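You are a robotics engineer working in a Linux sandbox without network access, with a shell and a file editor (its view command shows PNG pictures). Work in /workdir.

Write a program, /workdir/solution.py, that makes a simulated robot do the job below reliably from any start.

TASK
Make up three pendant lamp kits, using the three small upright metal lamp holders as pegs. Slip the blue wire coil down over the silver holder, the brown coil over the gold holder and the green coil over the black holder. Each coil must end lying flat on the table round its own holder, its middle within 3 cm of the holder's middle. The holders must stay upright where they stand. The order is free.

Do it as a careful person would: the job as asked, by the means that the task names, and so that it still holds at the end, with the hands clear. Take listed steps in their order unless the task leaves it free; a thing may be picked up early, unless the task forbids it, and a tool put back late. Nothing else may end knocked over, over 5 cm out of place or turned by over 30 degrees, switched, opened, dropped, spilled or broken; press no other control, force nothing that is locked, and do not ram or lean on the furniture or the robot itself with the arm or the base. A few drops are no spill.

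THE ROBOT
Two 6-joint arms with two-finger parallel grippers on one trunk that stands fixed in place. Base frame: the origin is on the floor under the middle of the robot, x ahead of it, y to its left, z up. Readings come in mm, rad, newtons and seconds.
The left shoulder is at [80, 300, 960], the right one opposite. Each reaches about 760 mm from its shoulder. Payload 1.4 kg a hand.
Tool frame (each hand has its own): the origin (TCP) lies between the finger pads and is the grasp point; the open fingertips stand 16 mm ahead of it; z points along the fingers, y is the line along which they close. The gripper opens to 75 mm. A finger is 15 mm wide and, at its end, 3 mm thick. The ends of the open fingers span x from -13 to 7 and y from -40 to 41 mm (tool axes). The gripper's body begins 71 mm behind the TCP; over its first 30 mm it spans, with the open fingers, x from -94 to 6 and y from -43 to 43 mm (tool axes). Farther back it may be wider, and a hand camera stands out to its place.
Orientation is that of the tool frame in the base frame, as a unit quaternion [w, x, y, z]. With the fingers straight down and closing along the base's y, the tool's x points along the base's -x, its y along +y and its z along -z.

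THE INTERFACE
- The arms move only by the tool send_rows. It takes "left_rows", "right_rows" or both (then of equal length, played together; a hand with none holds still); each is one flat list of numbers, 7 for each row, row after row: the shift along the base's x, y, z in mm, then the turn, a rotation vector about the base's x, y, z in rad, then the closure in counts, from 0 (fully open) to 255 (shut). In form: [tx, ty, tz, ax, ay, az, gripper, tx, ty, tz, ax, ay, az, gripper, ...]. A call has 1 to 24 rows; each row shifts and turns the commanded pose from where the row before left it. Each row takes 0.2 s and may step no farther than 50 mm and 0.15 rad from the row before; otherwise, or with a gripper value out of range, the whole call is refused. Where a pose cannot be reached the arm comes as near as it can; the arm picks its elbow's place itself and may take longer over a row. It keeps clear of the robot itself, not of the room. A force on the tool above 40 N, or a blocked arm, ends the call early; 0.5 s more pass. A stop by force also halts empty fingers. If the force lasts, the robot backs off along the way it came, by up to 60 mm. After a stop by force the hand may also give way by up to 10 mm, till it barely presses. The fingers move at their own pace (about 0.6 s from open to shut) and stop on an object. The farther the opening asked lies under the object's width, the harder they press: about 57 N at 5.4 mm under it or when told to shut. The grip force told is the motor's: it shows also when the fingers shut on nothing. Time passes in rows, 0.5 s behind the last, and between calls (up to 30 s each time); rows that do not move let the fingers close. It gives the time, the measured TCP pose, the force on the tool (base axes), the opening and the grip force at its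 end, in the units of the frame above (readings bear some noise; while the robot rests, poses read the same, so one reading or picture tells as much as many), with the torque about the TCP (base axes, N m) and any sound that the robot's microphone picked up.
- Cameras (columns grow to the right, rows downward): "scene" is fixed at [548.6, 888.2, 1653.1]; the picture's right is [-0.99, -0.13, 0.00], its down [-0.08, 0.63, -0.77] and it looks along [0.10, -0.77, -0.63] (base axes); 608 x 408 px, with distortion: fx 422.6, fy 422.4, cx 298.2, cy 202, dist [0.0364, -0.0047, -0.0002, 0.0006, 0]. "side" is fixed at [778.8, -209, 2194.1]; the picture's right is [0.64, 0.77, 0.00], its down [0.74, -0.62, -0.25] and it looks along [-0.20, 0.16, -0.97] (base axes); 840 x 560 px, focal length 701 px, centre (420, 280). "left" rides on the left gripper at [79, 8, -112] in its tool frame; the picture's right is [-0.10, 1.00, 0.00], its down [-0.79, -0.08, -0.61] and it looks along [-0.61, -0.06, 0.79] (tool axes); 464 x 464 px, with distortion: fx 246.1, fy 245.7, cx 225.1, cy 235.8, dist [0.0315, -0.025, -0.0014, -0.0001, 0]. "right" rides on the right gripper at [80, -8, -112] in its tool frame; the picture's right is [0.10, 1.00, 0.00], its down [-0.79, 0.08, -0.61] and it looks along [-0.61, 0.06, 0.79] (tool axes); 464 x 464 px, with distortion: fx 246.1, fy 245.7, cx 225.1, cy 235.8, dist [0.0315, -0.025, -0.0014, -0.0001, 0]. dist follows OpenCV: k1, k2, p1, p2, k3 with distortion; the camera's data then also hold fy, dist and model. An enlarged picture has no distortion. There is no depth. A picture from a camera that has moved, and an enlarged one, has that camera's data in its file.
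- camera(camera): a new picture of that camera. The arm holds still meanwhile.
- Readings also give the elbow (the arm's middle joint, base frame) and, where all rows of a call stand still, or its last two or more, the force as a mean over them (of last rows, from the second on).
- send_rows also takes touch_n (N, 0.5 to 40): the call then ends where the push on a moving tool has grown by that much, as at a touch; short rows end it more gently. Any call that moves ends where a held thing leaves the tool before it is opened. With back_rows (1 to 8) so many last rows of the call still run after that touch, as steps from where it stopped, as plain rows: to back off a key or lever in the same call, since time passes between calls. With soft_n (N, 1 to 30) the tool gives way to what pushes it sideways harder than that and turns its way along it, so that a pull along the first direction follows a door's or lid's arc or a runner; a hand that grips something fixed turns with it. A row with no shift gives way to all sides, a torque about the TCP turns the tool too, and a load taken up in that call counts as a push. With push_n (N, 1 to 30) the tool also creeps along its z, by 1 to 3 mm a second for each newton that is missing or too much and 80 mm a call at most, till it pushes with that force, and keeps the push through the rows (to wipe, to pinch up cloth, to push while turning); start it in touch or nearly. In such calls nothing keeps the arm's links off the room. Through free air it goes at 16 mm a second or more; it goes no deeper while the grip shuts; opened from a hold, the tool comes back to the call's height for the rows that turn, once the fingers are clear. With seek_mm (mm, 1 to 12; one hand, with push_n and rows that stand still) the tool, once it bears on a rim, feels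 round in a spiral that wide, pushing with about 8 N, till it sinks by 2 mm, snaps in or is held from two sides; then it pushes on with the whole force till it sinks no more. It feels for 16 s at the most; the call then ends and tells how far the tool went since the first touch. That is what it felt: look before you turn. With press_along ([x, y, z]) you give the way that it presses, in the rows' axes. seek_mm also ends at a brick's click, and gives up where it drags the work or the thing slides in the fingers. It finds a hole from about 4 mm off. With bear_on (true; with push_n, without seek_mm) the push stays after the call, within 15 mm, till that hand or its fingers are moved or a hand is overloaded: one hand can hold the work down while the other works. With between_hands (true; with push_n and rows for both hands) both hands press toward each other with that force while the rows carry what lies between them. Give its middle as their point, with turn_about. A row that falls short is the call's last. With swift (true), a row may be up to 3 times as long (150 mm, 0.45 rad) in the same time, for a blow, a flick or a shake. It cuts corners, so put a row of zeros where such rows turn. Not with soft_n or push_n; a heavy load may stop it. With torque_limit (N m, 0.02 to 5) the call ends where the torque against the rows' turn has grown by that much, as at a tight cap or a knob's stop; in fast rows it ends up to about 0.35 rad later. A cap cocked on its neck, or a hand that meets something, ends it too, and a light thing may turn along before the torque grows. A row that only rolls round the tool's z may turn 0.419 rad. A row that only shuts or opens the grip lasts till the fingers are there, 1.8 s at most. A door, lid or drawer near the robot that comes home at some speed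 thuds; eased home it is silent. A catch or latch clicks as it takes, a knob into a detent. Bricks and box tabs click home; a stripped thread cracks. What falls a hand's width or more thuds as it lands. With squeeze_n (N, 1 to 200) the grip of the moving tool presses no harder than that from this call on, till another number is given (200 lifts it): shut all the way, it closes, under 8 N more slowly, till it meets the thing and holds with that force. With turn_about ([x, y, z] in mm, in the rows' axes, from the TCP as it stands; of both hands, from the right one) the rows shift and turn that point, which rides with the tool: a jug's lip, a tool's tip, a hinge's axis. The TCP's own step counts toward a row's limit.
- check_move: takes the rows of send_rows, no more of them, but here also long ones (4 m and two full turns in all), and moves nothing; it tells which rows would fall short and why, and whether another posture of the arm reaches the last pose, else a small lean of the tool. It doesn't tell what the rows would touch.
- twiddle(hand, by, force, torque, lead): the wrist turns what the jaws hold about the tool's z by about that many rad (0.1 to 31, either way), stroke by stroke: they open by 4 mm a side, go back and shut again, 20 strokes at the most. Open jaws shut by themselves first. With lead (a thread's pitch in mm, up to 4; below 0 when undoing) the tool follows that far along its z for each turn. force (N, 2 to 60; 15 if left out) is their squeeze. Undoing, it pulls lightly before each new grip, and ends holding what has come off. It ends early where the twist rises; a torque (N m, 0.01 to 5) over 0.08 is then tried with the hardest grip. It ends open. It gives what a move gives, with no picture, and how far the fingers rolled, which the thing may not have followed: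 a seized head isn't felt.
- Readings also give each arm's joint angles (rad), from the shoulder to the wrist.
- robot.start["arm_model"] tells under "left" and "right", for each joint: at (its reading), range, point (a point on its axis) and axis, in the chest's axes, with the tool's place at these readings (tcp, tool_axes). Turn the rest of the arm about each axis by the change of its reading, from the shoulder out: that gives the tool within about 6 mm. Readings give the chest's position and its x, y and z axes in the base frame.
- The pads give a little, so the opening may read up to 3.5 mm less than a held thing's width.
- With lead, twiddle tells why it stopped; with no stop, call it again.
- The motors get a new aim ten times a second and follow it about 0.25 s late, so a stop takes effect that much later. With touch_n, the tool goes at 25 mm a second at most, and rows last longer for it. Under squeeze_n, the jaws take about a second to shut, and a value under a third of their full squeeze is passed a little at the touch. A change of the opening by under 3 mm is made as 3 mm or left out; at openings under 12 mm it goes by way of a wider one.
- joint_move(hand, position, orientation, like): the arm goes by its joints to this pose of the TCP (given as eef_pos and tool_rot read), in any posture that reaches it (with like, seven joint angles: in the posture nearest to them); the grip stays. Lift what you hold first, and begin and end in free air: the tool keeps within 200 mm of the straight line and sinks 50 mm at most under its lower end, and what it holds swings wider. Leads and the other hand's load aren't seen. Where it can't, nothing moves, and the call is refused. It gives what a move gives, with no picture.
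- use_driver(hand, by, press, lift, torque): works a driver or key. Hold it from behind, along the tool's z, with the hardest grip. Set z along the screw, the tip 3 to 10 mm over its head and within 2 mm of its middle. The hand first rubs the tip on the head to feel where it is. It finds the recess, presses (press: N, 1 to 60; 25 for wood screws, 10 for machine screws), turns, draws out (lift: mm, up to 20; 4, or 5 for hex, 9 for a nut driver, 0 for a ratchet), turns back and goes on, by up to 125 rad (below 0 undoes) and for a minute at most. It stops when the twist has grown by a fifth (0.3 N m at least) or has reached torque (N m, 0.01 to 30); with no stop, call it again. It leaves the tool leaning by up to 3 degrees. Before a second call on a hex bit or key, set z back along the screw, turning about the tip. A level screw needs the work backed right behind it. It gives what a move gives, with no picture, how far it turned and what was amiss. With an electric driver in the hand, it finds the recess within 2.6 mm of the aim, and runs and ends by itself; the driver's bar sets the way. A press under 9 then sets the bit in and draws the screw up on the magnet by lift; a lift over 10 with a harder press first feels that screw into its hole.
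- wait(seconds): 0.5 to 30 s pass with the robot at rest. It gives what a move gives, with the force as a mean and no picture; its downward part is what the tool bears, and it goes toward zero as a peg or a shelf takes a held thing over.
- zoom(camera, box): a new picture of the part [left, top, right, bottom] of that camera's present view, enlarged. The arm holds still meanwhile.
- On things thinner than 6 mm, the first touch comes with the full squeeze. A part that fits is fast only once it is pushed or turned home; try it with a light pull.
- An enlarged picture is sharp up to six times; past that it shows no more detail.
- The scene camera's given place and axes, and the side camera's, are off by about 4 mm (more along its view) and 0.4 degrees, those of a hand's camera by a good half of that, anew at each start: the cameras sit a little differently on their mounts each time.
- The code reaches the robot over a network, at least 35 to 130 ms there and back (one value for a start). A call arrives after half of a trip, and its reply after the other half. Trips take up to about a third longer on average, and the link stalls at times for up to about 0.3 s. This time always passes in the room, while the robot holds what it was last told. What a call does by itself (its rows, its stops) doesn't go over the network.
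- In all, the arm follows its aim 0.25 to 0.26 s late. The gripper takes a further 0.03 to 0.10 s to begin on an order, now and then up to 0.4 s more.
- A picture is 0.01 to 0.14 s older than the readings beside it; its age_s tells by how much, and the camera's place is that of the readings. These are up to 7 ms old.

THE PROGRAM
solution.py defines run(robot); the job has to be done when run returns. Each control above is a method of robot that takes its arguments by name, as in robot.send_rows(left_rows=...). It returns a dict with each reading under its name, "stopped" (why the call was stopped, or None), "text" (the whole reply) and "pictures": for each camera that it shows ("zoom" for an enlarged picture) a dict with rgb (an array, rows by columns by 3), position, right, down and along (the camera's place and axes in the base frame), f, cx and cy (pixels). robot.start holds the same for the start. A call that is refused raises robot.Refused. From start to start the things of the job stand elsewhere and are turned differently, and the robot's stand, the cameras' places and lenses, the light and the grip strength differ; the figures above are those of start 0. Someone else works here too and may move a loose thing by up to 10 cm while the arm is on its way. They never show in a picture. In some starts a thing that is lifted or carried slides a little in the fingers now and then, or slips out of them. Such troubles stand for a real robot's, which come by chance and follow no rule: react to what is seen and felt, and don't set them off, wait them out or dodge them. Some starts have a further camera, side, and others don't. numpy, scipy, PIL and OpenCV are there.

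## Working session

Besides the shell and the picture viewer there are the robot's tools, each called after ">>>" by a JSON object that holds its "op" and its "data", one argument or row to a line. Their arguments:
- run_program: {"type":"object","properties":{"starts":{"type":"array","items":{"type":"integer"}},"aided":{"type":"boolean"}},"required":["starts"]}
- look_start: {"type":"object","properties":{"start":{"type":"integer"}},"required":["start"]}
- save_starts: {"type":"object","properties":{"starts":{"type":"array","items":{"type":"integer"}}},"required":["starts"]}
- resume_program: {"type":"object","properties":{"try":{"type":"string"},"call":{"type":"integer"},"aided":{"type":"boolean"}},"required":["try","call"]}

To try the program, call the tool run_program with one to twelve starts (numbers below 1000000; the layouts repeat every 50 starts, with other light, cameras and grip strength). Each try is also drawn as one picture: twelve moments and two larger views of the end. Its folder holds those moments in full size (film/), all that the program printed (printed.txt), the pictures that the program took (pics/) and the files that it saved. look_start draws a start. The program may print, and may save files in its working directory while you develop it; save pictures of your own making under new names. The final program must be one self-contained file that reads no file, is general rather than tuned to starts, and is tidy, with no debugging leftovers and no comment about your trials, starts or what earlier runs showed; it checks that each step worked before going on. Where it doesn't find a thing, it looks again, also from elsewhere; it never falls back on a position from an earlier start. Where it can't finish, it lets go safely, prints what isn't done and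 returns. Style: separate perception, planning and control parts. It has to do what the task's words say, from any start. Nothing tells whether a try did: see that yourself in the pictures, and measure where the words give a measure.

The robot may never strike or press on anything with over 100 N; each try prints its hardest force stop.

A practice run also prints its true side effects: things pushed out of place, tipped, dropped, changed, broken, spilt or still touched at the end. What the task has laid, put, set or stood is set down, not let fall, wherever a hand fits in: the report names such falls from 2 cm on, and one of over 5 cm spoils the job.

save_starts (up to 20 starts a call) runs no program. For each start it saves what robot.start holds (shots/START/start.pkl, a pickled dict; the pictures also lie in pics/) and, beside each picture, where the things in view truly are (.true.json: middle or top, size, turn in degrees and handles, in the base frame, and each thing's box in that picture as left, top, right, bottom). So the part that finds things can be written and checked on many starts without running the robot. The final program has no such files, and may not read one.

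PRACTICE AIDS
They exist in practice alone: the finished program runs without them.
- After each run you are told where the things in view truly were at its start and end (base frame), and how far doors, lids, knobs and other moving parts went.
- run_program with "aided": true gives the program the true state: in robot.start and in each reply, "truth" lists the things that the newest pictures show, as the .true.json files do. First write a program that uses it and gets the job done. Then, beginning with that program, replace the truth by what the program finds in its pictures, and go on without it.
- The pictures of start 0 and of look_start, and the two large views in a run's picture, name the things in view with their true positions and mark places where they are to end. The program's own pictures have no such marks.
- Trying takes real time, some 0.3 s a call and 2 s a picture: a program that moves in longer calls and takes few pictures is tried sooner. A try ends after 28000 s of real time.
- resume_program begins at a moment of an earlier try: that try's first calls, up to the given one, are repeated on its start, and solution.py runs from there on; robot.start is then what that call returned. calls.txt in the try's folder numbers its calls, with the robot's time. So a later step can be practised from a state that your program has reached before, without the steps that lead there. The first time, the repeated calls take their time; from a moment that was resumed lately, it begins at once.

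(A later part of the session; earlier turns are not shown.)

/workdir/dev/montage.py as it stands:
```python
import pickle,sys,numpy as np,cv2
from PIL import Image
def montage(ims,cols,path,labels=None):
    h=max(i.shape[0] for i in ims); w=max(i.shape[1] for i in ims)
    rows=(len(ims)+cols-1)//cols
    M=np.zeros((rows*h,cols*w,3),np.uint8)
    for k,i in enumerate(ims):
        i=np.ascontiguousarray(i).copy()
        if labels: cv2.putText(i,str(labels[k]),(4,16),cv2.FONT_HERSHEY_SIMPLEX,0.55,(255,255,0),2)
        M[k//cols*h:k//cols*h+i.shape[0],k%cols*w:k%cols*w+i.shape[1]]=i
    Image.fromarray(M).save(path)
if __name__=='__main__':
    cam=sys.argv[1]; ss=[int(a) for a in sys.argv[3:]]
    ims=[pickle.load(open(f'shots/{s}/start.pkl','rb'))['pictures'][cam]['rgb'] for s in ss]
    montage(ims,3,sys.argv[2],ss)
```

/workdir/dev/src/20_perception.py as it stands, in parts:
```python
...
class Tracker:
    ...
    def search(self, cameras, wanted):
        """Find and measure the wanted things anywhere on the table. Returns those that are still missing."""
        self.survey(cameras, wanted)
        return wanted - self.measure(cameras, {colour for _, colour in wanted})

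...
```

```bash
cd /workdir/dev; cat src/30_planning.py
```

```text
# =============================================================================
# Planning
# =============================================================================
# A "frame" rides on a coil: its origin is the foot, the lower outer edge under the grip; x points to
# the coil's middle and z along its axis. Its heading is the azimuth of x, its tilt the rise of x.

OPEN_GAP = 58.0          # finger gaps: to straddle the wall, holding it, and to leave it
HELD_GAP = 24.0
LEAVE_GAP = 46.0
FINGERTIP = 16.0         # how far the fingers reach beyond the TCP
PAD = np.array([-8.0, 0.0, -14.0])      # in tool axes: the middle of where the fingers bear on the wall
CARRY_HEIGHT = 26.0      # of the coil's foot over the table
EASY_REACH = 520.0       # up to this far from the shoulder, a coil is easily picked up
NEAREST_X = 430.0        # no coil is set down nearer to the table's front edge
IMPOSSIBLE = 1000.0      # a cost from here on rules a move out

COIL_IN_FRAME = Ring(np.array([COIL_OUTER, 0.0, COIL_HALF]), UP)
COIL_SURFACE = np.concatenate([
    COIL_IN_FRAME.centre + radius * level(np.arange(20) * np.pi / 10) + (COIL_CORNER - COIL_HALF) * UP
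    for radius in (COIL_MID - COIL_WALL + COIL_CORNER, COIL_OUTER - COIL_CORNER)])


# ---- the arm ----------------------------------------------------------------

class Chain:
    """An arm's kinematics: a yaw joint, three pitch joints, a sideways swing and a roll."""

    def __init__(self, start, name):
        model, moving = start["arm_model"][name], [0, 1, 3, 4, 5, 6]
        chest = np.array(start["chest position"])
        pivots = np.array(model["point"])[moving] + chest
        tool = Pose(np.array(model["tcp"]) + chest, np.array(model["tool_axes"]).T)
        in_tool = tool.inverse().points(pivots)
        self.root = np.array([*pivots[0, :2], pivots[1, 2]])
        self.offset = np.linalg.norm(pivots[1] - self.root)
        self.upper, self.fore = np.linalg.norm(np.diff(pivots[1:4], axis=0), axis=1)
        self.wrist = np.array([in_tool[5, 0], 0.0, in_tool[4, 2]])
        self.link = in_tool[4, 2] - in_tool[3, 2]
        angles = self.solve(tool)[0]
        signs = np.sign(dot(self.place(angles)[2], np.array(model["axis"])[moving]))
        travel = np.array(model["range"])[moving].T - np.array(model["at"])[moving]
        self.lowest, self.highest = np.sort(angles + signs * travel, axis=0)
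        self.lowest[2] = max(self.lowest[2], 0.1)

    def solve(self, tool):
        """The joint angles for the tool's pose(s), and how much farther the arm could stretch."""
        wrist, x, z = tool.point(self.wrist) - self.root, tool.R[..., 0], tool.R[..., 2]
        yaw = azimuth_of(wrist)
        ahead = level(yaw)
        pitch = np.arctan2(-z[..., 2], dot(z, ahead))
        swing = np.arcsin(np.clip(dot(z, np.cross(UP, ahead)), -1, 1))
        out = dot(wrist, ahead) - self.offset - self.link * np.cos(pitch)
        rise = wrist[..., 2] + self.link * np.sin(pitch)
        span = np.hypot(out, rise)
        bend = np.arccos(np.clip((span ** 2 - self.upper ** 2 - self.fore ** 2) / (2 * self.upper * self.fore), -1, 1))
        shoulder = np.arctan2(-rise, out) - np.arctan2(self.fore * np.sin(bend), self.upper + self.fore * np.cos(bend))
        under = -ahead * np.sin(pitch)[..., None] - UP * np.cos(pitch)[..., None]
        roll = np.arctan2(dot(np.cross(under, x), z), dot(under, x))
        angles = np.stack([yaw, shoulder, bend, pitch - shoulder - bend, swing, roll], -1)
        return angles, self.upper + self.fore - span

    def place(self, angles):
        """The tool's pose at these angles, and a point on each joint's axis and its direction."""
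        ahead, left = level(angles[0]), level(angles[0] + np.pi / 2)
        pitches = np.cumsum([0, *angles[1:4], np.pi / 2])
        ways = np.outer(np.cos(pitches), ahead) - np.outer(np.sin(pitches), UP)
        lengths = np.array([[self.offset], [self.upper], [self.fore], [self.link], [0.0]])
        pivots = np.vstack([self.root, self.root + np.cumsum(lengths * ways, axis=0)])
        z = ways[3] * np.cos(angles[4]) + left * np.sin(angles[4])
        x = turn(z * angles[5]) @ ways[4]
        at_wrist = Pose.from_axes(pivots[5], x, np.cross(z, x))
        tool = Pose(at_wrist.point(-self.wrist), at_wrist.R)
        return tool, pivots, np.array([UP, left, left, left, -ways[4], z])


class Arm:
    """An arm's chain, and how its tool truly lies against what the motors read."""

    def __init__(self, start, name):
        self.name = name
        self.chain = Chain(start, name)
        self.shift, self.skew = np.zeros(3), np.eye(3)

    def truly(self, read):
        return Pose(read.p + self.shift, self.skew @ read.R)

    def as_read(self, tool):
        return Pose(tool.p - self.shift, self.skew.T @ tool.R)

    def calibrate(self, read, tool):
        self.shift, self.skew = tool.p - read.p, tool.R @ read.R.T

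    def angles(self, tool):
        return self.chain.solve(self.as_read(tool))[0]

    def bearing(self, point):
        return azimuth_of(point - self.chain.root)

    def raised_pose(self, bearing, radius, height, lean=0.0):
        """The hand over the table at this bearing and distance from the shoulder, leaning outward."""
        p = self.chain.root * [1, 1, 0] + radius * level(bearing) + (TABLE_Z + height) * UP
        return Pose.from_axes(p, -level(bearing) * np.cos(lean) - UP * np.sin(lean), level(bearing + np.pi / 2))

    def rest_pose(self):
        return self.raised_pose(np.sign(self.chain.root[1]) * 25 * DEG, 200.0, 130.0)

    def lookout_poses(self):
        inward = -np.sign(self.chain.root[1])
        return [self.raised_pose(inward * 20 * DEG, 260.0, 235.0, 30 * DEG),
                self.raised_pose(0.0, 340.0, 250.0, 38 * DEG)]

    def distance(self, points):
        return np.linalg.norm((points - self.chain.root)[..., :2], axis=-1)

    def strain(self, tools):
        """The cost of coming near the end of the reach or of a joint's travel."""
        angles, slack = self.chain.solve(self.as_read(tools))
        travel = np.minimum(angles - self.chain.lowest, self.chain.highest - angles)
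        return 3 * shortfall(slack, 50.0, 8.0) + shortfall(travel.min(axis=-1), 14 * DEG, 4 * DEG)


# ---- costs ------------------------------------------------------------------

def shortfall(value, ample, least):
    """0 where the value is ample, 1 at the least that will do, impossible below that."""
    lack = np.clip((ample - value) / (ample - least), 0, 3)
    return lack ** 2 + IMPOSSIBLE * (lack > 1)


def gripper_points(gap):
    """Points on the gripper's surface, in tool axes: on the fingers, and on all behind them."""
    fingers = [(x, side * (gap / 2 + 3 + 22 * back), 16 - 80 * back)
               for back in np.linspace(0, 1, 5) for side in (-1, 1) for x in (7, -3 - 38 * back, -13 - 77 * back)]
    body = [(x, y, z) for x in (6, -27, -60, -94) for y in (-43, 0, 43) for z in (-71, -101)]
    motor = [(-44 + x, y, z) for x, y, _ in 32 * level(np.arange(6) * np.pi / 3) for z in (-135, -170)]
    stalk = [(x, y, -122) for x in (25, 50) for y in (-12, 12)]
    camera = [(x, y, z) for x in (74, 100) for y in (-20, 20) for z in (-108, -134)]
    return np.array(fingers), np.array(body + motor + stalk + camera)


def clutter_cost(world, points):
    """The cost of coming near clutter. It rules nothing out, as places hidden from the cameras look like clutter."""
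    return np.clip(1 - world.clutter.clearance(points).min(axis=-1) / 25, 0, 2) ** 2


def hand_cost(arm, tools, gap, world, colour):
    """The cost of the tool's poses; the fingers may touch the coil of that colour."""
    fingers, body = (tools.points(points) for points in gripper_points(gap))
    points = np.concatenate([fingers, body], axis=-2)
    room = world.clearance(points, colour).min(axis=-1)
    headroom = body[..., 2].min(axis=-1) - TABLE_Z
    return (arm.strain(tools) + 2 * shortfall(room, 25.0, 2.0) + shortfall(headroom, 25.0, 3.0)
            + clutter_cost(world, points))


def held_cost(arm, frames, grip, world, colour):
    """The cost of holding the coil at these frames."""
    surface = frames.points(COIL_SURFACE)
    room = world.clearance(surface, colour).min(axis=-1) - COIL_CORNER
    return (hand_cost(arm, frames @ grip, HELD_GAP, world, colour) + 2 * shortfall(room, 22.0, 1.0)
            + clutter_cost(world, surface))


def lying_room(places, world, colour, but_holder=None):
    """How far the coil would be from the other coils and the holders if it lay at these places."""
    return world.clearance(places * [1, 1, 0] + (TABLE_Z + COIL_HALF) * UP, colour, but_holder) - COIL_REACH


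def spot_cost(arm, places, world, colour):
    """The cost of leaving the coil at these places, to pick it up again."""
    room = np.minimum(lying_room(places, world, colour), world.clutter.distance(places) - COIL_REACH)
    too_far = np.maximum(arm.distance(places) - EASY_REACH, 0)
    return 5 * np.clip(1 - room / 30, 0, 2) ** 2 + (too_far / 70) ** 2 + IMPOSSIBLE * (places[..., 0] < NEAREST_X)


def grid(*values):
    """Every combination of the values, as flat arrays."""
    return [axis.ravel() for axis in np.meshgrid(*values, indexing="ij")]


# ---- frames and grips -------------------------------------------------------

def frame_on(ring, way):
    """The frame on this ring whose x axis is nearest to the given way(s)."""
    x = unit(way - dot(way, ring.normal)[..., None] * ring.normal)
    return Pose.from_axes(ring.centre - COIL_OUTER * x - COIL_HALF * ring.normal, x, np.cross(ring.normal, x))


def frame_at(foot, heading, tilt):
    x = level(heading) * np.cos(tilt)[..., None] + UP * np.sin(tilt)[..., None]
    return Pose.from_axes(foot, x, level(heading + np.pi / 2))


def heading_of(frames):
    return azimuth_of(frames.R[..., 0])


def laid_flat(frames):
    """Where the coil's middle comes to lie when it sinks flat about its foot."""
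    return frames.p + COIL_OUTER * level(heading_of(frames))


def grip_pose(side, lean, cant=0.0):
    """The tool in the frame. Its fingers straddle the wall down to the table, lean along it and cant across it."""
    across, down = np.array([np.cos(cant), 0.0, np.sin(cant)]), np.array([np.sin(cant), 0.0, -np.cos(cant)])
    y, z = side * across, down * np.cos(lean) - np.array([0.0, side * np.sin(lean), 0.0])
    x = np.cross(y, z)
    p = (across @ [COIL_WALL, 0.0, COIL_HALF]) * across - FINGERTIP * down
    p[1] = -PAD @ [x[1], y[1], z[1]]
    return Pose.from_axes(p, x, y)


def grip_of(hold):
    """The tool in the frame of a coil that lies like this in the tool's axes."""
    return frame_on(hold, np.array([0.0, np.sign(hold.centre[1]), 0.0])).inverse()


def is_shallow(grip):
    """Whether the fingertips reach less than halfway down the wall."""
    return grip.point([0.0, 0.0, FINGERTIP])[2] > COIL_HALF


def lifted(poses):
    return poses.shifted(CARRY_HEIGHT * UP)


def withdrawn(tools):
    """Where the hand comes from before it grips, and goes to after it lets go."""
    return tools.shifted(40 * UP - 40 * tools.R[..., 2])


# ---- setting a coil down ----------------------------------------------------

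@dataclass(frozen=True)
class Hook:
    """How the coil goes over its holder. Each field may be a batch."""
    heading: np.ndarray
    tilt: np.ndarray
    depth: np.ndarray        # from the coil's foot to the holder's middle: along the heading
    aside: np.ndarray        # and to the left of it

    def __getitem__(self, index):
        return Hook(self.heading[index], self.tilt[index], self.depth[index], self.aside[index])

    def frame(self, holder, height, short=0.0):
        reach = ((self.depth + short)[..., None] * level(self.heading)
                 + self.aside[..., None] * level(self.heading + np.pi / 2))
        return frame_at(holder - reach + height * UP, self.heading, self.tilt)

    def before(self, holder):
        return self.frame(holder, CARRY_HEIGHT + 4, 45.0)

    def over(self, holder):
        return self.frame(holder, CARRY_HEIGHT)

    def down(self, holder):
        return self.frame(holder, 0.0)


def swing_room(frames, holder):
    """By how much the coil's inside clears the holder as it sinks flat about its foot."""
    rim = HOLDER_RADIUS * level(np.arange(16) * np.pi / 8)
    outline = holder + np.concatenate([rim, rim + HOLDER_HEIGHT * UP]) - frames.p[..., None, :] * [1, 1, 0]
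    heading = heading_of(frames)[..., None]
    ahead = np.hypot(dot(outline, level(heading)), outline[..., 2] - TABLE_Z)
    across = dot(outline, level(heading + np.pi / 2))
    return COIL_MID - COIL_WALL - np.hypot(ahead - COIL_OUTER, across).max(axis=-1)


def best_seats(headings, world, colour):
    """For each heading: the best depth and aside, which lay the coil clear of its neighbours, and their cost."""
    holder = world.holders[colour]
    depths, asides = grid(np.arange(68.0, 89.0, 2), np.arange(-18.0, 19.0, 3))
    frames = Hook(*np.broadcast_arrays(headings[:, None], 0.0, depths, asides)).down(holder)
    middles = laid_flat(frames)
    crowding = np.clip(COIL_REACH + 4 - world.clutter.distance(middles), 0, 60)
    costs = (2 * shortfall(swing_room(frames, holder), 18.0, 4.0) + (crowding / 11) ** 2
             + 2 * shortfall(lying_room(middles, world, colour, colour), 10.0, -12.0)
             + (np.linalg.norm(middles - holder, axis=-1) / 25) ** 2)
    best = costs.argmin(axis=1)
    return depths[best], asides[best], costs.min(axis=1)


def hook_options(arm, world, colour):
    """All ways for this arm to hook the coil over its holder, and what they cost whatever the grip."""
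    sideways = np.arange(-64, 65, 8) * DEG
    headings = arm.bearing(world.holders[colour]) + sideways
    depths, asides, costs = best_seats(headings, world, colour)
    k, tilts = grid(np.arange(len(headings)), np.arange(32, 61, 4) * DEG)
    return (Hook(headings[k], tilts, depths[k], asides[k]),
            costs[k] + 0.3 * (sideways[k] / (45 * DEG)) ** 2 + ((tilts - 30 * DEG) / (15 * DEG)) ** 2)


def hook_costs(arm, hooks, grip, world, colour):
    holder = world.holders[colour]
    opened = hooks.down(holder) @ grip
    return np.max([hand_cost(arm, hooks.before(holder) @ grip, HELD_GAP, world, colour),
                   hand_cost(arm, hooks.over(holder) @ grip, HELD_GAP, world, colour),
                   hand_cost(arm, opened, LEAVE_GAP, world, colour),
                   hand_cost(arm, withdrawn(opened), LEAVE_GAP, world, colour)], axis=0)


@dataclass(frozen=True)
class Carry:
    cost: float
    hook: Hook
    frames: list             # waypoints up to just before the holder


def plan_route(arm, start, hook, grip, world, colour):
    """The lowest clear way for the held coil from its present frame to the hook."""
    goal, heading, tilt = hook.before(world.holders[colour]), heading_of(start), np.arcsin(start.R[2, 0])
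    routes = []
    for height, back, first_tilt in zip(*grid((CARRY_HEIGHT + 4, 55.0, 90.0), (0.0, 35.0), (tilt, hook.tilt))):
        foot = np.array([*start.p[:2], TABLE_Z + height]) - back * level(heading)
        frames = [frame_at(foot, heading, first_tilt), goal.shifted((foot[2] - goal.p[2]) * UP), goal]
        path = Pose.stack(interpolate([start, *frames], 20.0, 10 * DEG)[1:])
        detour = (height - CARRY_HEIGHT) / 50 + back / 150 + abs(first_tilt - tilt) / 4
        routes.append(Carry(held_cost(arm, path, grip, world, colour).max() + detour, hook, frames))
    return min(routes, key=lambda route: route.cost)


def turning_cost(a, b):
    return 0.4 * (wrap(a - b) / (60 * DEG)) ** 2


def plan_carry(arm, start, grip, world, colour):
    """The best way to bring the held coil from its present frame to its holder."""
    hooks, costs = hook_options(arm, world, colour)
    costs = costs + hook_costs(arm, hooks, grip, world, colour) + turning_cost(hooks.heading, heading_of(start))
    carries = []
    for k in np.argsort(costs)[:5]:
        route = plan_route(arm, start, hooks[k], grip, world, colour)
        carries.append(replace(route, cost=route.cost + costs[k]))
    return min(carries, key=lambda carry: carry.cost)


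def plan_put_down(arm, start, grip, world, colour):
    """The held coil's way, up as need be and then straight back, to over a place where it can be laid down clear."""
    heading, backs, ways = heading_of(start), np.arange(0.0, 240.0, 15), []
    for height in np.maximum(start.p[2] - TABLE_Z, (0.0, CARRY_HEIGHT, HOLDER_HEIGHT + 20)):
        feet = np.array([*start.p[:2], TABLE_Z + height]) - backs[:, None] * level(heading)
        frames = frame_at(feet, np.full_like(backs, heading), np.full_like(backs, np.arcsin(start.R[2, 0])))
        going = np.maximum.accumulate(held_cost(arm, frames, grip, world, colour))
        going += IMPOSSIBLE * (backs > 0) * (height < CARRY_HEIGHT / 2)
        costs = going + spot_cost(arm, laid_flat(frames), world, colour) + backs / 200 + height / 100
        ways.append((costs.min(), [frames[0], frames[np.argmin(costs)]]))
    return min(ways, key=lambda way: way[0])[1]


# ---- taking hold of a coil --------------------------------------------------

@dataclass(frozen=True)
class Pick:
    """How to take a coil: to carry it to its holder or, given a goal (from the holder's foot), to slide it there."""
    cost: float
    arm: Arm
    colour: str
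    heading: float
    grip: Pose
    goal: np.ndarray = None

    def tool(self, ring):
        return frame_on(ring, level(self.heading)) @ self.grip


def bulge_cost(headings, tie):
    """The cost of gripping near a bulge of the wall, off which the coil would roll aside when it is let go."""
    from_flat = wrap(8 * (headings - tie) + np.pi) / 8
    return (from_flat / (10 * DEG)) ** 2


def pick_headings(arm, world, colour):
    """The headings at which this arm might grip the coil, and their costs."""
    tie = world.ties[colour]
    headings = tie + np.arange(48) * 7.5 * DEG
    headings = wrap(headings[np.abs(wrap(headings - arm.bearing(world.coils[colour].centre))) < 120 * DEG])
    return headings, bulge_cost(headings, tie)


def pick_costs(arm, tools, world, colour):
    return np.max([hand_cost(arm, pose, OPEN_GAP, world, colour) for pose in (tools, withdrawn(tools))], axis=0)


def plan_pick(arm, world, colour):
    """The best grip to carry this coil by, judged by the whole way to its holder."""
    ring, options = world.coils[colour], []
    headings, bulges = pick_headings(arm, world, colour)
    hooks, seating = hook_options(arm, world, colour)
    for side, lean in zip(*grid((-1, 1), np.arange(0, 50, 8) * DEG)):
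        grip = grip_pose(side, lean)
        taking = pick_costs(arm, frame_on(ring, level(headings)) @ grip, world, colour) + bulges
        if taking.min() < IMPOSSIBLE:
            hooking = seating + hook_costs(arm, hooks, grip, world, colour)
            costs = taking[:, None] + hooking + turning_cost(headings[:, None], hooks.heading)
            i, k = np.unravel_index(np.argmin(costs), costs.shape)
            options.append((costs[i, k] + (lean / (30 * DEG)) ** 2, headings[i], grip, hooks[k]))
    picks = []
    for cost, heading, grip, hook in sorted(options, key=lambda option: option[0])[:5]:
        route = plan_route(arm, lifted(frame_on(ring, level(heading))), hook, grip, world, colour)
        picks.append(Pick(cost + route.cost, arm, colour, heading, grip))
    return cheapest(picks)


def better_seat(world, colour):
    """The way that a coil round its holder has to slide to lie well inside the tolerance and off any clutter."""
    radii, azimuths = grid(np.arange(0.0, 25.0, 3), np.arange(36) * 10 * DEG)
    places = world.holders[colour] + radii[:, None] * level(azimuths)
    costs = 0.02 * radii ** 2 - np.minimum(world.clutter.distance(places), COIL_REACH + 15)
    way = (places[np.argmin(costs)] - world.coils[colour].centre) * [1, 1, 0]
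    return way if np.linalg.norm(way) > 4 else None


def way_nearer(arm, world, colour):
    """A clear way to slide the coil to where it is easier to pick up."""
    centre = world.coils[colour].centre
    lengths, azimuths = np.arange(0.0, 220.0, 15), arm.bearing(centre) + np.arange(100, 261, 10) * DEG
    ways = lengths[:, None, None] * level(azimuths)
    room = lying_room(centre + ways, world, colour)
    blocked = np.minimum.accumulate(room, axis=0) < min(room[0, 0] - 1, 6.0)
    costs = spot_cost(arm, centre + ways, world, colour) + IMPOSSIBLE * blocked + lengths[:, None] / 300
    way = ways[np.unravel_index(np.argmin(costs), costs.shape)]
    return way if way.any() else None


def plan_slide(arm, world, colour):
    """The best grip to slide this coil by, and where to."""
    ring, picks = world.coils[colour], []
    way = better_seat(world, colour) if world.encircles(colour) else way_nearer(arm, world, colour)
    if way is None or ring.tilt > 15 * DEG:
        return None
    headings, bulges = pick_headings(arm, world, colour)
    askew = 1 + np.cos(headings - azimuth_of(way))
    for side, lean, cant in zip(*grid((-1, 1), np.arange(0, 50, 12) * DEG, np.arange(0, 31, 10) * DEG)):
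        grip = grip_pose(side, lean, cant)
        tools = frame_on(ring, level(headings)) @ grip
        costs = (pick_costs(arm, tools, world, colour) + pick_costs(arm, tools.shifted(way), world, colour)
                 + bulges / 2 + 3 * askew + (lean / (30 * DEG)) ** 2 + (cant / (20 * DEG)) ** 2)
        best = np.argmin(costs)
        picks.append(Pick(costs[best], arm, colour, headings[best], grip, ring.centre + way - world.holders[colour]))
    return cheapest(picks)


def cheapest(picks):
    return min((pick for pick in picks if pick and pick.cost < IMPOSSIBLE), key=lambda pick: pick.cost, default=None)


def plan_move(arms, world, colour):
    """What to do next with this coil: carry it to its holder or, where that isn't needed or possible, slide it."""
    carrying = None if world.encircles(colour) else cheapest(plan_pick(arm, world, colour) for arm in arms)
    return carrying or cheapest(plan_slide(arm, world, colour) for arm in arms)


# ---- moving the empty hand --------------------------------------------------

def plan_transit(arm, start, goal, world):
    """Tool poses along even turns of the joints, by way of raised poses where the direct way is tight."""
    def path_through(waypoints):
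        angles = [arm.angles(pose) for pose in waypoints]
        steps = [np.linspace(a, b, int(np.abs(b - a).max() / 0.08) + 2)[1:] for a, b in zip(angles, angles[1:])]
        return [arm.truly(arm.chain.place(step)[0]) for step in np.concatenate(steps)]

    def cost(path):
        points = Pose.stack(path).points(np.concatenate(gripper_points(OPEN_GAP)))
        room = np.minimum(world.clearance(points), points[..., 2] - TABLE_Z - HOLDER_HEIGHT / 2).min(axis=-1)
        return shortfall(room, 45.0, 0.0).sum() + 0.02 * len(path)

    near, far = (arm.raised_pose(arm.bearing(pose.p), 340.0, 190.0, 15 * DEG) for pose in (start, goal))
    return min((path_through([start, *via, goal]) for via in ([], [near], [far], [near, far])), key=cost)
```

```bash
cd /workdir/dev; cat src/50_job.py; cat tracing.py; cat tr.sh summ.py rel.py pics.py
```

```text
# =============================================================================
# The job
# =============================================================================

ATTEMPTS = 7             # how often each coil may be taken hold of


class Job:
    def __init__(self, robot):
        self.hands = {name: Hand(robot, name) for name in ("left", "right")}
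        self.tracker = Tracker(robot)
        self.world = self.tracker.world
        self.attempts = dict.fromkeys(KITS, 0)

    def run(self):
        for hand in self.hands.values():
            self.park(hand)
        self.tracker.first_look()
        missing = self.find(kit(*KITS))
        while pick := self.next_pick():
            self.attempts[pick.colour] += 1
            self.handle(pick)
            is_last = all(self.world.is_seated(colour) for colour in KITS if colour != pick.colour)
            missing = self.find(kit(*KITS) if is_last else kit(pick.colour) | missing)
        for colour, finish in KITS.items():
            if kit(colour) & missing:
                print(f"Not done, or not seen to be: the {colour} coil or the {finish} holder is out of sight.")
            elif not self.world.is_seated(colour):
                print(f"Not done: the {colour} coil does not lie flat round the {finish} holder.")

    def find(self, wanted):
        """Measure all that is in view, and look for the wanted things from everywhere. Returns those not found."""
        tracker = self.tracker
        missing = wanted - tracker.measure(tracker.cameras, KITS)
        if missing:
            missing = tracker.search(tracker.cameras, missing)
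        lookouts = [(hand, pose) for hand in self.hands.values() for pose in hand.arm.lookout_poses()]
        places = [place for thing, place in self.world.places().items() if thing in missing]
        for hand, pose in sorted(lookouts, key=lambda lookout: sum(lookout[0].arm.distance(p) for p in places)):
            if not missing:
                break
            with suppress(Stopped):
                self.transit(hand, pose)
                missing = tracker.search(tracker.cameras, missing)
                if missing:
                    missing = tracker.search([hand.camera()], missing)
            self.park(hand)
        for kind, colour in missing:
            if kind == COIL:
                self.world.coils.pop(colour, None)
        return missing

    def next_pick(self):
        """The easiest move that is left to do. Coils that lean on something go first."""
        arms = [hand.arm for hand in self.hands.values()]
        todo = [colour for colour in KITS
                if self.world.knows(colour) and not self.world.is_seated(colour) and self.attempts[colour] < ATTEMPTS]
        leaning = [colour for colour in todo if self.world.coils[colour].tilt > LEAST_LEAN]
        return (cheapest(plan_move(arms, self.world, colour) for colour in leaning)
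                or cheapest(plan_move(arms, self.world, colour) for colour in todo))

    def handle(self, pick):
        """Carry or slide one coil, and end with the hand empty and out of the way whatever happens."""
        hand, colour = self.hands[pick.arm.name], pick.colour
        try:
            pick = self.take(hand, pick)
            if pick.goal is None:
                self.deliver(hand, colour)
            else:
                self.slide(hand, colour, pick.goal)
        except Setback as setback:
            print(f"A setback with the {colour} coil: {setback}.")
            if hand.laden and hand.grips:
                self.put_down(hand, colour)
        if hand.hold is not None:
            self.world.coils[colour] = Ring.lying(laid_flat(hand.frame))
        hand.release()
        self.park(hand)

    # ---- with the hand empty ----

    def transit(self, hand, goal):
        hand.untrim()
        hand.follow(plan_transit(hand.arm, hand.pose, goal, self.world))

    def park(self, hand):
        """Draw the hand clear and bring it to rest beside the trunk."""
        for _ in range(3):
            with suppress(Stopped):
                hand.glide(withdrawn(hand.pose))
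                self.transit(hand, hand.arm.rest_pose())
                hand.start_afresh()
                return

    def take(self, hand, pick):
        """Grip the coil's wall, following the coil if it has been moved. Returns the pick as it was made."""
        colour = pick.colour
        hand.set_fingers([OPEN_GAP])
        for _ in range(6):
            expected, tie = self.world.coils[colour], self.world.ties[colour]
            self.transit(hand, withdrawn(pick.tool(expected)))
            self.tracker.sight_coil(hand, colour)
            ring = self.world.coils[colour]
            if not ring.is_near(expected, 25.0, 8 * DEG) or abs(wrap(8 * (self.world.ties[colour] - tie))) > 0.9:
                pick = plan_move([hand.arm], self.world, colour)
                if pick is None:
                    raise Setback("it no longer lies within this arm's reach")
            elif self.straddle(hand, colour, pick.tool(ring)):
                hand.close(FIRM if pick.goal is None else GENTLE)
                if not hand.grips:
                    raise Setback("the fingers missed its wall")
                hand.take_hold(ring)
                return pick
        raise Setback("the fingers couldn't be set on its wall")

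    def straddle(self, hand, colour, tool):
        """Set the open fingers astride the coil's wall; tells whether it was still there."""
        hand.move(withdrawn(tool))
        hand.move(tool.shifted(8 * UP))
        if not self.tracker.confirm_coil(hand, colour):
            hand.glide(withdrawn(hand.pose))
            return False
        hand.settle(tool.shifted(8 * UP), within=4.0)
        hand.follow([tool.shifted(3 * UP), tool.shifted(-2 * UP)])
        return True

    # ---- with a coil in the hand ----

    def deliver(self, hand, colour):
        """Bring the gripped coil over its holder and stand it on its foot there."""
        hand.lift()
        self.tracker.track(hand, colour)
        if is_shallow(hand.grip):
            raise Setback("it slid down in the fingers")
        for _ in range(4):
            try:
                if self.hook_on(hand, colour, self.approach(hand, colour)):
                    return
            except Stopped:
                if not hand.grips:
                    raise
                hand.lift()
                self.tracker.track(hand, colour)
        raise Setback("it couldn't be lined up with its holder")

    def carry(self, hand, colour, frames):
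        grip = hand.grip
        hand.follow([frame @ grip for frame in interpolate([hand.frame, *frames], 14.0, 3 * DEG)])
        hand.settle(frames[-1] @ grip, within=5.0)
        self.tracker.track(hand, colour)

    def approach(self, hand, colour):
        """Carry the coil to just before its holder. Returns the hook to go on with."""
        for _ in range(5):
            carry = plan_carry(hand.arm, hand.frame, hand.grip, self.world, colour)
            if carry.cost >= IMPOSSIBLE:
                raise Setback("there is no clear way to its holder with this grip")
            if hand.frame.is_near(carry.frames[-1], 30.0, 15 * DEG):
                return carry.hook
            self.carry(hand, colour, carry.frames)
        raise Setback("it couldn't be brought up to its holder")

    def hook_on(self, hand, colour, hook):
        """Pass the coil's raised side over the holder and lower its foot; tells whether it stands right."""
        holders = self.world.holders

        def is_within(tolerance):
            miss = ground_distance(laid_flat(hand.frame), laid_flat(hook.down(holders[colour])))
            return miss < tolerance and (tolerance > 20 or swing_room(hand.frame, holders[colour]) > 3)

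        for tolerance in (6.0, 7.0, 8.0, 10.0, 13.0):
            hand.move(hook.over(holders[colour]) @ hand.grip)
            self.tracker.track(hand, colour)
            if not is_within(30.0):
                return False
            if is_within(tolerance):
                hand.lower(hook.down(holders[colour]) @ hand.grip)
                self.tracker.track(hand, colour, standing=True)
                if is_within(tolerance + 3):
                    return True
                hand.lift()
        return False

    def slide(self, hand, colour, goal):
        """Drag the gripped coil over the table till it lies at the goal, which counts from its holder's foot."""
        self.tracker.track(hand, colour, standing=True)
        aim = hand.pose
        for _ in range(10):
            miss = (self.world.holders[colour] + goal - hand.coil.centre) * [1, 1, 0]
            if np.linalg.norm(miss) < (3.0 if np.linalg.norm(goal) < TOLERANCE else 12.0):
                break
            start, aim = aim, aim.shifted(0.8 * miss)
            hand.follow(interpolate([start, aim], 8.0, 1.0))
            self.tracker.track(hand, colour, standing=True)
        hand.glide(hand.pose)

    def put_down(self, hand, colour):
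        """Stand a coil that can't be delivered on the table, at a free place if it can be brought to one."""
        with suppress(Setback):
            self.carry(hand, colour, plan_put_down(hand.arm, hand.frame, hand.grip, self.world, colour))
        with suppress(Setback):
            hand.lower(hand.pose.shifted(-hand.coil.height * UP))


def run(robot):
    Job(robot).run()


# ======================= development tracing (not part of the final program) =======================
import pickle as _pk, time as _time, traceback as _tb
np.set_printoptions(precision=1,suppress=True,linewidth=220)
_LOG=[]; _TXT=[]; _S={'job':None,'truth':[],'t':0,'n':0,'tag':''}
def _say(*a): _TXT.append(f"[{_S['n']:3d} {_S['t']:5.1f}] "+' '.join(str(x) for x in a))
def _pack(r):
    r=dict(r); r['pictures']={k:{**p,'rgb':cv2.imencode('.png',np.ascontiguousarray(p['rgb']),[cv2.IMWRITE_PNG_COMPRESSION,1])[1]} for k,p in r.get('pictures',{}).items()}
    return r
def _state():
    j=_S['job']
    if j is None: return None
    ring=lambda r:None if r is None else (r.centre,r.normal)
    return dict(hands={n:dict(read=(h.read.p,h.read.R),pose=(h.pose.p,h.pose.R),hold=ring(h.hold),cmd=(h.command.p,h.command.R),trim=h.trim.copy(),gap=h.gap) for n,h in j.hands.items()},
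        coils={c:ring(r) for c,r in j.world.coils.items()},holders=dict(j.world.holders),cams={c.name:(c.pose.p,c.pose.R) for c in j.tracker.cameras},ties=dict(j.world.ties))
class _Robot:
    def __init__(s,r):
        s._r=r; s.start=dict(r.start); s.Refused=r.Refused
        if HIDE: s.start['pictures']={k:v for k,v in r.start['pictures'].items() if k not in HIDE}
        _LOG.append(dict(call='start',kw={},reply=_pack(r.start),state=None,tag=''))
    def __getattr__(s,name):
        def f(**kw):
            st=_state(); r=getattr(s._r,name)(**kw); _S['n']+=1; _S['t']=r.get('time',_S['t'])
            if r.get('pictures') and 'truth' in r: _S['truth']=r['truth']+_S['truth']
            _LOG.append(dict(call=name,kw=kw,reply=_pack(r),state=st,tag=_S['tag']))
            if r.get('stopped') or 'sound' in r.get('text','').lower() or 'heard' in r.get('text','').lower(): _say('STOP/SOUND',r.get('stopped'),[l for l in r['text'].split('\n') if 'sound' in l.lower() or 'heard' in l.lower()])
            return r
        return f
def _true(name,p):
    c=[o for o in _S['truth'] if o['name']==name and np.linalg.norm(np.array(o['centre'])[:2]-p[:2])<70]
    return c[0] if c else None
def _wrap(cls,name,after=None):
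    f=getattr(cls,name)
    def g(self,*a,**k):
        old=_S['tag']
        if cls is Job: _S['job']=self
        if name!='follow': _S['tag']=name
        try: r=f(self,*a,**k)
        except Setback as e:
            if name!='follow': _say(name,'SETBACK',str(e)[:70])
            raise
        finally: _S['tag']=old
        if after: after(self,r,*a,**k)
        return r
    setattr(cls,name,g)
def _rel(self,colour,ring):
    h=self.world.holders.get(colour); tc=_true('wire coil',ring.centre); th=None if h is None else _true('lamp holder',h)
    s=f'ring {ring.centre} tilt {ring.tilt/DEG:.0f} h {ring.height:.0f}'
    if tc: s+=f" err {ring.centre-tc['centre']} dt {ring.tilt/DEG-tc['tilt']:.0f}"
    if h is not None: s+=f' holder {h[:2]}'
    if tc and th: s+=f" RELERR {(ring.centre-tc['centre']-h+th['centre'])[:2]}"
    return s
def _skew(h): return f'shift {h.arm.shift} skew {rotvec(h.arm.skew)/DEG}'
def _pick(r):
    z=r.grip.R[:,2]; return f'{r.colour} {r.arm.name} cost {r.cost:.1f} heading {r.heading/DEG:.0f} side {np.sign(r.grip.R[0,1]):.0f} lean {abs(np.arcsin(z[1]))/DEG:.0f} cant {np.arctan2(z[0],-z[2])/DEG:.0f} goal {r.goal}'
def _meas(s,r,cams,cols):
    for c in sorted(cols):
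        w=s.world
        _say('measure',cams[0].name,c,[k for k,cc in sorted(r) if cc==c],c in w.coils and _rel(s,c,w.coils[c])+f' tie {w.ties[c]/DEG:.0f} hat {w.clutter.distance(w.coils[c].centre):.0f}',w.knows(c) and f'off {w.offset(c):.0f}','SEATED'*bool(w.is_seated(c)))
_wrap(Tracker,'survey',lambda s,r,cams,wanted:_say('survey',cams[0].name,len(wanted),{c:v.centre[:2] for c,v in s.world.coils.items()},{c:v[:2] for c,v in s.world.holders.items()}))
_wrap(Tracker,'measure',_meas)
_wrap(Job,'next_pick',lambda s,r:r and _say('PICK',_pick(r)))
_wrap(Job,'take',lambda s,r,h,p:_say('TOOK',_pick(r),'gap',h.gap))
_wrap(Tracker,'sight_coil',lambda s,r,h,c:_say('sight',_rel(s,c,s.world.coils[c]),f'tie {s.world.ties[c]/DEG:.0f}',_skew(h)))
_wrap(Tracker,'track',lambda s,r,h,c,standing=False:_say('track'+'*'*standing,_rel(s,c,h.coil),_skew(h),'grip',h.grip.p,h.grip.R[0,2].round(2),'gap',h.gap,f'sl {h.arm.chain.solve(h.command)[1]:.0f}'))
_wrap(Job,'approach',lambda s,r,h,c:_say(f'hook heading {r.heading/DEG:.0f} tilt {r.tilt/DEG:.0f} depth {r.depth:.0f} aside {r.aside:.0f}'))
_wrap(Job,'hook_on',lambda s,r,h,c,k:_say('HOOKED',r,f'room {swing_room(h.frame,s.world.holders[c]):.0f}'))
for _n in('straddle','park','transit','run','slide','put_down','deliver','find'): _wrap(Job,_n)
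for _n in('lift','lower','release','close'): _wrap(Hand,_n)
_wrap(Tracker,'confirm_coil')
def _fol(s,r,tools,*a,**k):
    g=tools[-1]; _say('   ',_S['tag'],len(tools),'off',s.pose.p-g.p,'lag',(s.arm.angles(s.pose)-s.arm.angles(g))/DEG,'trim',s.trim/DEG)
_wrap(Hand,'follow',_fol)
_fc=fit_coil
def fit_coil(o,g,hs,ts):
    r=_fc(o,g,hs,ts)
    if ts<15*DEG and _S['tag']!='survey': _say('      fit',[len(x.rays) for x in o],f'sup {r.support:.2f} mis {r.misfit:.0f}',r.ring.centre-g.centre,f'{angle_between(r.ring.normal,g.normal)/DEG:.1f}')
    return r
_rh=refind_holder
def refind_holder(v,w,c):
    r=_rh(v,w,c); _say('      holder',v.size[0],r and f'{r.finish} {r.score:.2f} {(r.foot-w.holders[c])[:2]}'); return r
_run=run
def run(robot):
    t=_time.process_time()
    try: _run(_Robot(robot))
    except Exception: _say(_tb.format_exc()); print('CRASH',_tb.format_exc()[-300:])
    finally:
        _say(f'cpu {_time.process_time()-t:.0f}')
        _pk.dump(_LOG,open('log.pkl','wb')); open('trace.txt','w').write('\n'.join(_TXT)+'\n')
#!/bin/bash
# tr.sh run [pattern]: main lines of a trace
grep -v '^\[.\{9\}\]   ' /workdir/runs/$1/trace.txt | grep -E "${2:-.}" | cut -c1-${W:-235}
import sys,glob,re
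# one line a run: final offsets, tilts, distance from the hat; setbacks and stops
for d in sorted(glob.glob('/workdir/runs/'+sys.argv[1]),key=lambda d:(d.split('/')[-1][:3],int(d.split('start')[-1]))):
    try: T=open(d+'/trace.txt').read().split('\n')
    except Exception: continue
    last={}
    for l in T:
        m=re.search(r'measure \w+ (\w+) .*tilt (\d+) h .*hat (\d+) off (\d+) ?(SEATED)?',l)
        if m:
            dt=re.search(r'dt (-?\d+)',l); last[m[1]]=f"{m[1][:2]} off{m[4]}"+(f" hat{m[3]}" if int(m[3])<100 else '')+(f" TILT{m[2]}" if m[2]!='0' else '')+(f" dt{dt[1]}" if dt and dt[1] not in('0','-0') else '')+('' if m[5] else ' NOT')
    n=lambda p:sum(bool(re.search(p,l)) for l in T)
    print(d.split('/')[-1],' | '.join(last.values()),'picks',n('PICK'),'slides',n(r'TOOK.*goal \['),'stops',n('STOP/'),'sights',n(r'\] sight r'),'tracks',n(r'\] track\*? r'),'surveys',n(r'\] survey'),'gaps',[l.split()[-1] for l in T if 'TOOK' in l],T[-2].split(']')[-1])
from pics import *
import glob
# for each release: believed and true foot-to-holder geometry, and where the coil came to lie
for d in sorted(glob.glob('../runs/'+sys.argv[1])):
    L=load(d.split('/')[-1]); out=[]
    for i,e in enumerate(L):
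        if e['tag']=='release' and L[i-1]['tag']=='track':
            n=[k for k in e['kw']][0].split('_')[0]; h=e['state']['hands'][n]
            hold=Ring(*h['hold']); pose=Pose(*h['pose']); fr=pose@grip_of(hold).inverse(); r=hold.moved(pose)
            if r.tilt<20*DEG: continue
            c=min(e['state']['holders'],key=lambda c:ground_distance(e['state']['holders'][c],r.centre)); H=e['state']['holders'][c]
            j=next(j for j in range(i,len(L)) if L[j]['tag'] in('next_pick','take') or j==len(L)-1); W=L[j]['state']
            def tr(rng,name,p):
                o=[o for k in rng for o in L[k]['reply'].get('truth',[]) if L[k]['reply'].get('pictures') and o['name']==name and ground_distance(np.array(o['centre']),p)<60]
                return np.array(o[0]['centre']) if o else None
            tc=tr(range(i-1,i-4,-1),'wire coil',r.centre); th=tr(range(i-1,-1,-1),'lamp holder',H)
            ax=np.array([level(heading_of(fr)),level(heading_of(fr)+np.pi/2)])
            f=lambda v:'(%3.0f,%3.0f)'%tuple(ax@v)
            out.append(f"{c[:2]} t{r.tilt/DEG:.0f} aim{f(laid_flat(fr)-H)} err{f(r.centre-tc-H+th) if tc is not None and th is not None else '(   ?   )'} end{f(W['coils'][c][0]-W['holders'][c])} mv{ground_distance(W['holders'][c],H):.0f}")
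    print(d[-11:],' | '.join(out))
import sys
from lib import *
def load(d):
    import glob
    d=sorted(glob.glob('/workdir/runs/'+d))[-1]
    L=pickle.load(open(d+'/log.pkl','rb'))
    return L
def unpack(p): return {**p,'rgb':cv2.imdecode(p['rgb'],1)}
if __name__=='__main__':
    # pics.py size cols run:idx,idx ...
    size,cols=int(sys.argv[1]),int(sys.argv[2]); ims=[];lab=[]
    for a in sys.argv[3:]:
        d,ii=a.split(':'); L=load(d)
        idx=[j for i in ii.split(',') for j in (range(int(i.split('-')[0]),int(i.split('-')[1])+1) if '-' in i else [int(i)])]
        for i in idx:
            for k,p in L[i]['reply'].get('pictures',{}).items():
                im=unpack(p)['rgb']; s=size/max(im.shape[:2]); ims.append(cv2.resize(im,None,fx=s,fy=s,interpolation=cv2.INTER_AREA)); lab.append(f"{d[-3:]} {i} {L[i]['tag']}")
    montage(ims,cols,'v.png',lab)
```

```bash
cd /workdir/dev; ls ../runs | tr '\n' ' '; echo; python3 - <<'E'
import glob,re
for d in sorted(glob.glob('/workdir/runs/0[01][09]_*')):
    T=open(d+'/trace.txt').read().split('\n')
    out=[]
    for i,l in enumerate(T):
        if re.search(r'\] track\*? r',l):
            j=i-1; fits=[]; hs=[]
            while T[j][12:15]=='   ' and ('fit' in T[j] or 'holder' in T[j]):
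                if 'fit' in T[j]: fits.append(T[j])
                else: hs.append(T[j])
                j-=1
            fits=fits[::-1]
            sup=[float(re.search(r'sup ([\d.]+)',f)[1]) for f in fits]
            if len(sup)>=4:
                out.append(f"{max(sup[:3]):.2f}/{max(sup[3:]):.2f}"+('!' if max(sup[3:])<0.4 else '')+('h' if any(' 464 ' in h for h in hs) else ''))
    print(d[-11:],' '.join(out))
E
```

```text
002_start1 003_start1 004_start1 005_start50 005_start52 005_start53 005_start54 005_start55 005_start56 005_start57 005_start58 005_start59 005_start60 005_start63 005_start68 006_start0 006_start18 007_start1 007_start10 007_start13 007_start19 007_start2 007_start3 007_start5 007_start6 007_start8 008_start18 008_start2 009_start13 009_start19 009_start2 009_start3 009_start6 009_start8 010_start55 010_start56 010_start57 010_start59 010_start60 010_start63 
009_start13 0.79/0.71 0.75/0.92 0.79/0.88 0.75/0.83 0.54/0.88 0.67/0.62 0.67/0.67 0.67/0.62 0.88/0.79 0.83/0.96h 0.79/0.75h 0.71/0.62h 0.79/0.67h 0.75/0.62h
009_start19 0.88/0.83 0.83/0.88 0.83/0.92h 0.71/0.83 0.83/1.00 0.96/0.96 0.92/1.00 0.92/0.83 0.79/0.79 0.58/0.92 0.50/1.00 0.50/0.92
/009_start2 0.83/1.00 0.79/0.96 0.79/0.96 0.83/0.83 0.58/0.96 0.79/1.00 0.75/0.92 0.79/0.79 0.58/0.96 0.54/1.00 0.50/0.92 0.54/0.96 0.46/0.79
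/009_start3 0.83/1.00 0.79/1.00 0.79/1.00 0.75/1.00 0.62/0.79 0.79/1.00 0.71/0.96 0.71/1.00 0.71/0.83 0.71/0.92 0.75/0.96 0.75/0.92 0.67/0.83
/009_start6 0.75/0.92 0.75/0.88 0.88/0.92h 0.83/0.88 0.71/0.92 0.83/0.96 0.79/0.83 0.79/0.92 0.58/0.92 0.50/0.79 0.50/0.71 0.46/0.58
/009_start8 0.79/0.83 0.71/0.92 0.83/0.88 0.83/0.88 0.75/0.92 0.88/0.92 0.88/0.96 0.79/0.71 0.71/1.00 0.62/0.88 0.67/0.92h 0.67/0.79h
010_start55 0.83/0.67 0.75/0.79h 0.75/0.83h 0.83/0.75 0.83/0.79h 0.75/0.79 0.58/0.62 0.62/0.25!h 0.62/0.42h 0.67/0.29!h 0.67/0.42 0.88/0.62 0.75/0.67h 0.83/0.62h 0.83/0.62h 0.75/0.58 0.79/0.54
010_start56 0.75/0.33!h 0.75/0.62h 0.83/0.54h 0.71/0.54h 0.75/0.50h 0.79/0.50 0.79/0.54 0.79/0.50 0.54/0.75 0.58/0.83h 0.58/0.79 0.58/0.83 0.54/0.88 0.54/0.79 0.88/0.62 0.92/0.92 0.83/0.67h 0.88/0.79h 0.83/0.79 0.92/0.88h 0.88/0.75
010_start57 0.54/0.79 0.75/0.92h 0.71/0.79 0.54/0.75 0.71/0.88 0.67/0.83 0.62/0.79 0.67/0.75 0.71/0.79h 0.67/0.75 0.71/0.75 0.62/0.75 0.79/0.75h 0.67/0.75h 0.58/0.88h 0.67/0.88h 0.62/0.79h 0.54/0.75 0.75/0.79h 0.58/0.79 0.58/0.83 0.62/0.88 0.83/0.92 0.88/0.83 0.83/0.88 0.75/0.79h 0.83/0.83h 0.88/0.71h 0.38/0.83 0.54/0.79 0.46/0.83 0.50/0.75
010_start59 0.83/0.83 0.75/0.92 0.71/0.92h 0.83/0.92h 0.75/0.75h 0.88/0.96h 0.79/0.71h 0.75/0.79 0.79/0.83 0.79/0.79h 0.71/0.88 0.83/0.79 0.58/0.79 0.67/0.58 0.75/0.88h 0.79/0.79 0.83/0.88 0.79/0.83
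010_start60 0.75/0.54 0.79/0.79h 0.67/0.75 0.79/0.71h 0.67/0.75 0.96/0.58 0.96/0.58 0.83/0.75 0.79/0.62 0.79/0.75 0.92/0.71 0.83/0.75 0.83/0.67 0.83/0.42h 0.79/0.46 0.71/0.46 0.83/0.42 0.71/0.38!h
010_start63 0.75/0.38!h 0.75/0.54h 0.71/0.88h 0.75/0.88 0.62/0.75 0.75/0.88 0.58/0.75 0.79/0.75 0.79/0.79 0.83/0.75 0.79/0.71h 0.88/0.79 0.79/0.75h 0.88/0.71h 0.83/0.67h 0.75/0.71h 0.88/0.79 0.83/0.79 0.71/0.67 0.75/0.92 0.88/0.79 0.88/0.79h 0.83/0.67h 0.58/0.79h 0.50/0.83 0.50/0.75 0.50/0.79 0.54/0.75
```

```bash
cd /workdir/dev; cat lib.py; cat t22.py; cat t20.py | head -40; nproc
```

```text
import glob as _g
for _f in sorted(_g.glob('/workdir/dev/src/*.py')): exec(compile(open(_f).read(),_f,'exec'))
import pickle,time
from data import runs
from montage import montage
np.set_printoptions(precision=2,suppress=True,linewidth=200)
campose=picture_pose
def quat(q): return Rotation.from_quat([q[1],q[2],q[3],q[0]]).as_matrix()
def mkview(st,p):
    for n in('scene','side'):
        if n in st['pictures'] and np.allclose(st['pictures'][n]['position'],p['position'],atol=.2): return View(p,campose(st['pictures'][n]))
    return View(p,campose(p))
def rgb(v): return np.clip(np.exp(v.log)-4,0,255).astype(np.uint8)
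def draw_ring(im,v,r,col=(255,0,0)):
    w=r.wall_points(48)-r.centre
    for rad in(COIL_MID-COIL_WALL+1.5,COIL_OUTER-1.5):
        for h in(-COIL_HALF+1.5,COIL_HALF-1.5):
            uv=v.project(r.centre+w*rad/COIL_MID+h*r.normal)
            for q in uv[v.contains(uv)]: cv2.circle(im,(int(round(q[0])),int(round(q[1]))),1,col,-1)
def draw_holder(im,v,foot,col=(255,0,0)):
    t=v.pose.p-foot; uv=v.project(foot+holder_edges(np.arctan2(t[1],t[0]))[0])
    for q in uv[v.contains(uv)]: cv2.circle(im,(int(round(q[0])),int(round(q[1]))),1,col,-1)
def true_coils(r): return dict(zip(KITS,sorted([np.array(o['centre']) for o in r['truth'] if o['name']=='wire coil'],key=lambda c:-c[1])))
from pics import *
import glob
# replay the in-hand fits from a nominal grip, slid along the fingers by several amounts
for d in sys.argv[1:]:
    L=load(d); first=None
    for i,e in enumerate(L):
        if e['tag']=='lift' and L[i-1]['tag'] in('take','close'): first=None
        if e['call']!='camera' or e['tag']!='track': continue
        n=e['kw']['camera']; h=e['state']['hands'][n]; pose=Pose(*h['pose'])
        if first is None: first=Ring(*h['hold'])
        st=L[0]['reply']; mount=Pose(np.array(st[n+'_eef_pos']),quat(st[n+'_tool_rot'])).inverse()@campose(st['pictures'][n])
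        v=View(unpack(e['reply']['pictures'][n]),pose@mount); g=first.moved(pose)
        col=max(KITS,key=lambda c:sample(v.paint[c],v.project(g.wall_points(60))).sum())
        o=Outline(v,col,g,slack=60.); out=[]
        for s in (0,14,28):
            f=fit_coil([o],Ring(g.centre+s*pose.R[:,2],g.normal),10.,10*DEG); G=grip_of(f.ring.moved(pose.inverse()))
            out.append(f'sup {f.support:.2f} mis {f.misfit:3.0f} {np.round(G.p)} {angle_between(f.ring.normal,g.normal)/DEG:2.0f}')
        print(d[-3:],i,col[:2],len(o.rays),' | '.join(out))
from t7 import *
w=world(18,np.random.default_rng(0)); a=arms[1]; c='brown'; h=w.holders[c]; print(a.distance(h),a.distance(w.coils[c].centre))
hd,b=pick_headings(a,w,c)
for side in(-1,1):
  for lean in (0,8,16,24,32):
    g=grip_pose(side,lean*DEG); tk=pick_costs(a,frame_on(w.coils[c],level(hd))@g,w,c)
    hooks,cs=hook_options(a,w,c); hc=hook_costs(a,hooks,g,w,c); out=[]
    for t in (44,48,52,56,60):
        m=np.where(abs(hooks.tilt/DEG-t)<1)[0]; k=m[np.argmin((cs+hc)[m])]; H=hooks[k]; T=H.down(h)@g
        out.append(f"{t}: c{min(hc[k],99):.1f} sw{(H.heading-a.bearing(h))/DEG:.0f} sl{a.chain.solve(H.over(h)@g)[1]:.0f}/{a.chain.solve(withdrawn(T))[1]:.0f} hr{T.points(gripper_points(46)[1])[:,2].min()-880:.0f}")
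    print(side,lean,f'take {min(tk.min(),99):.1f}',' | '.join(out))
2
```

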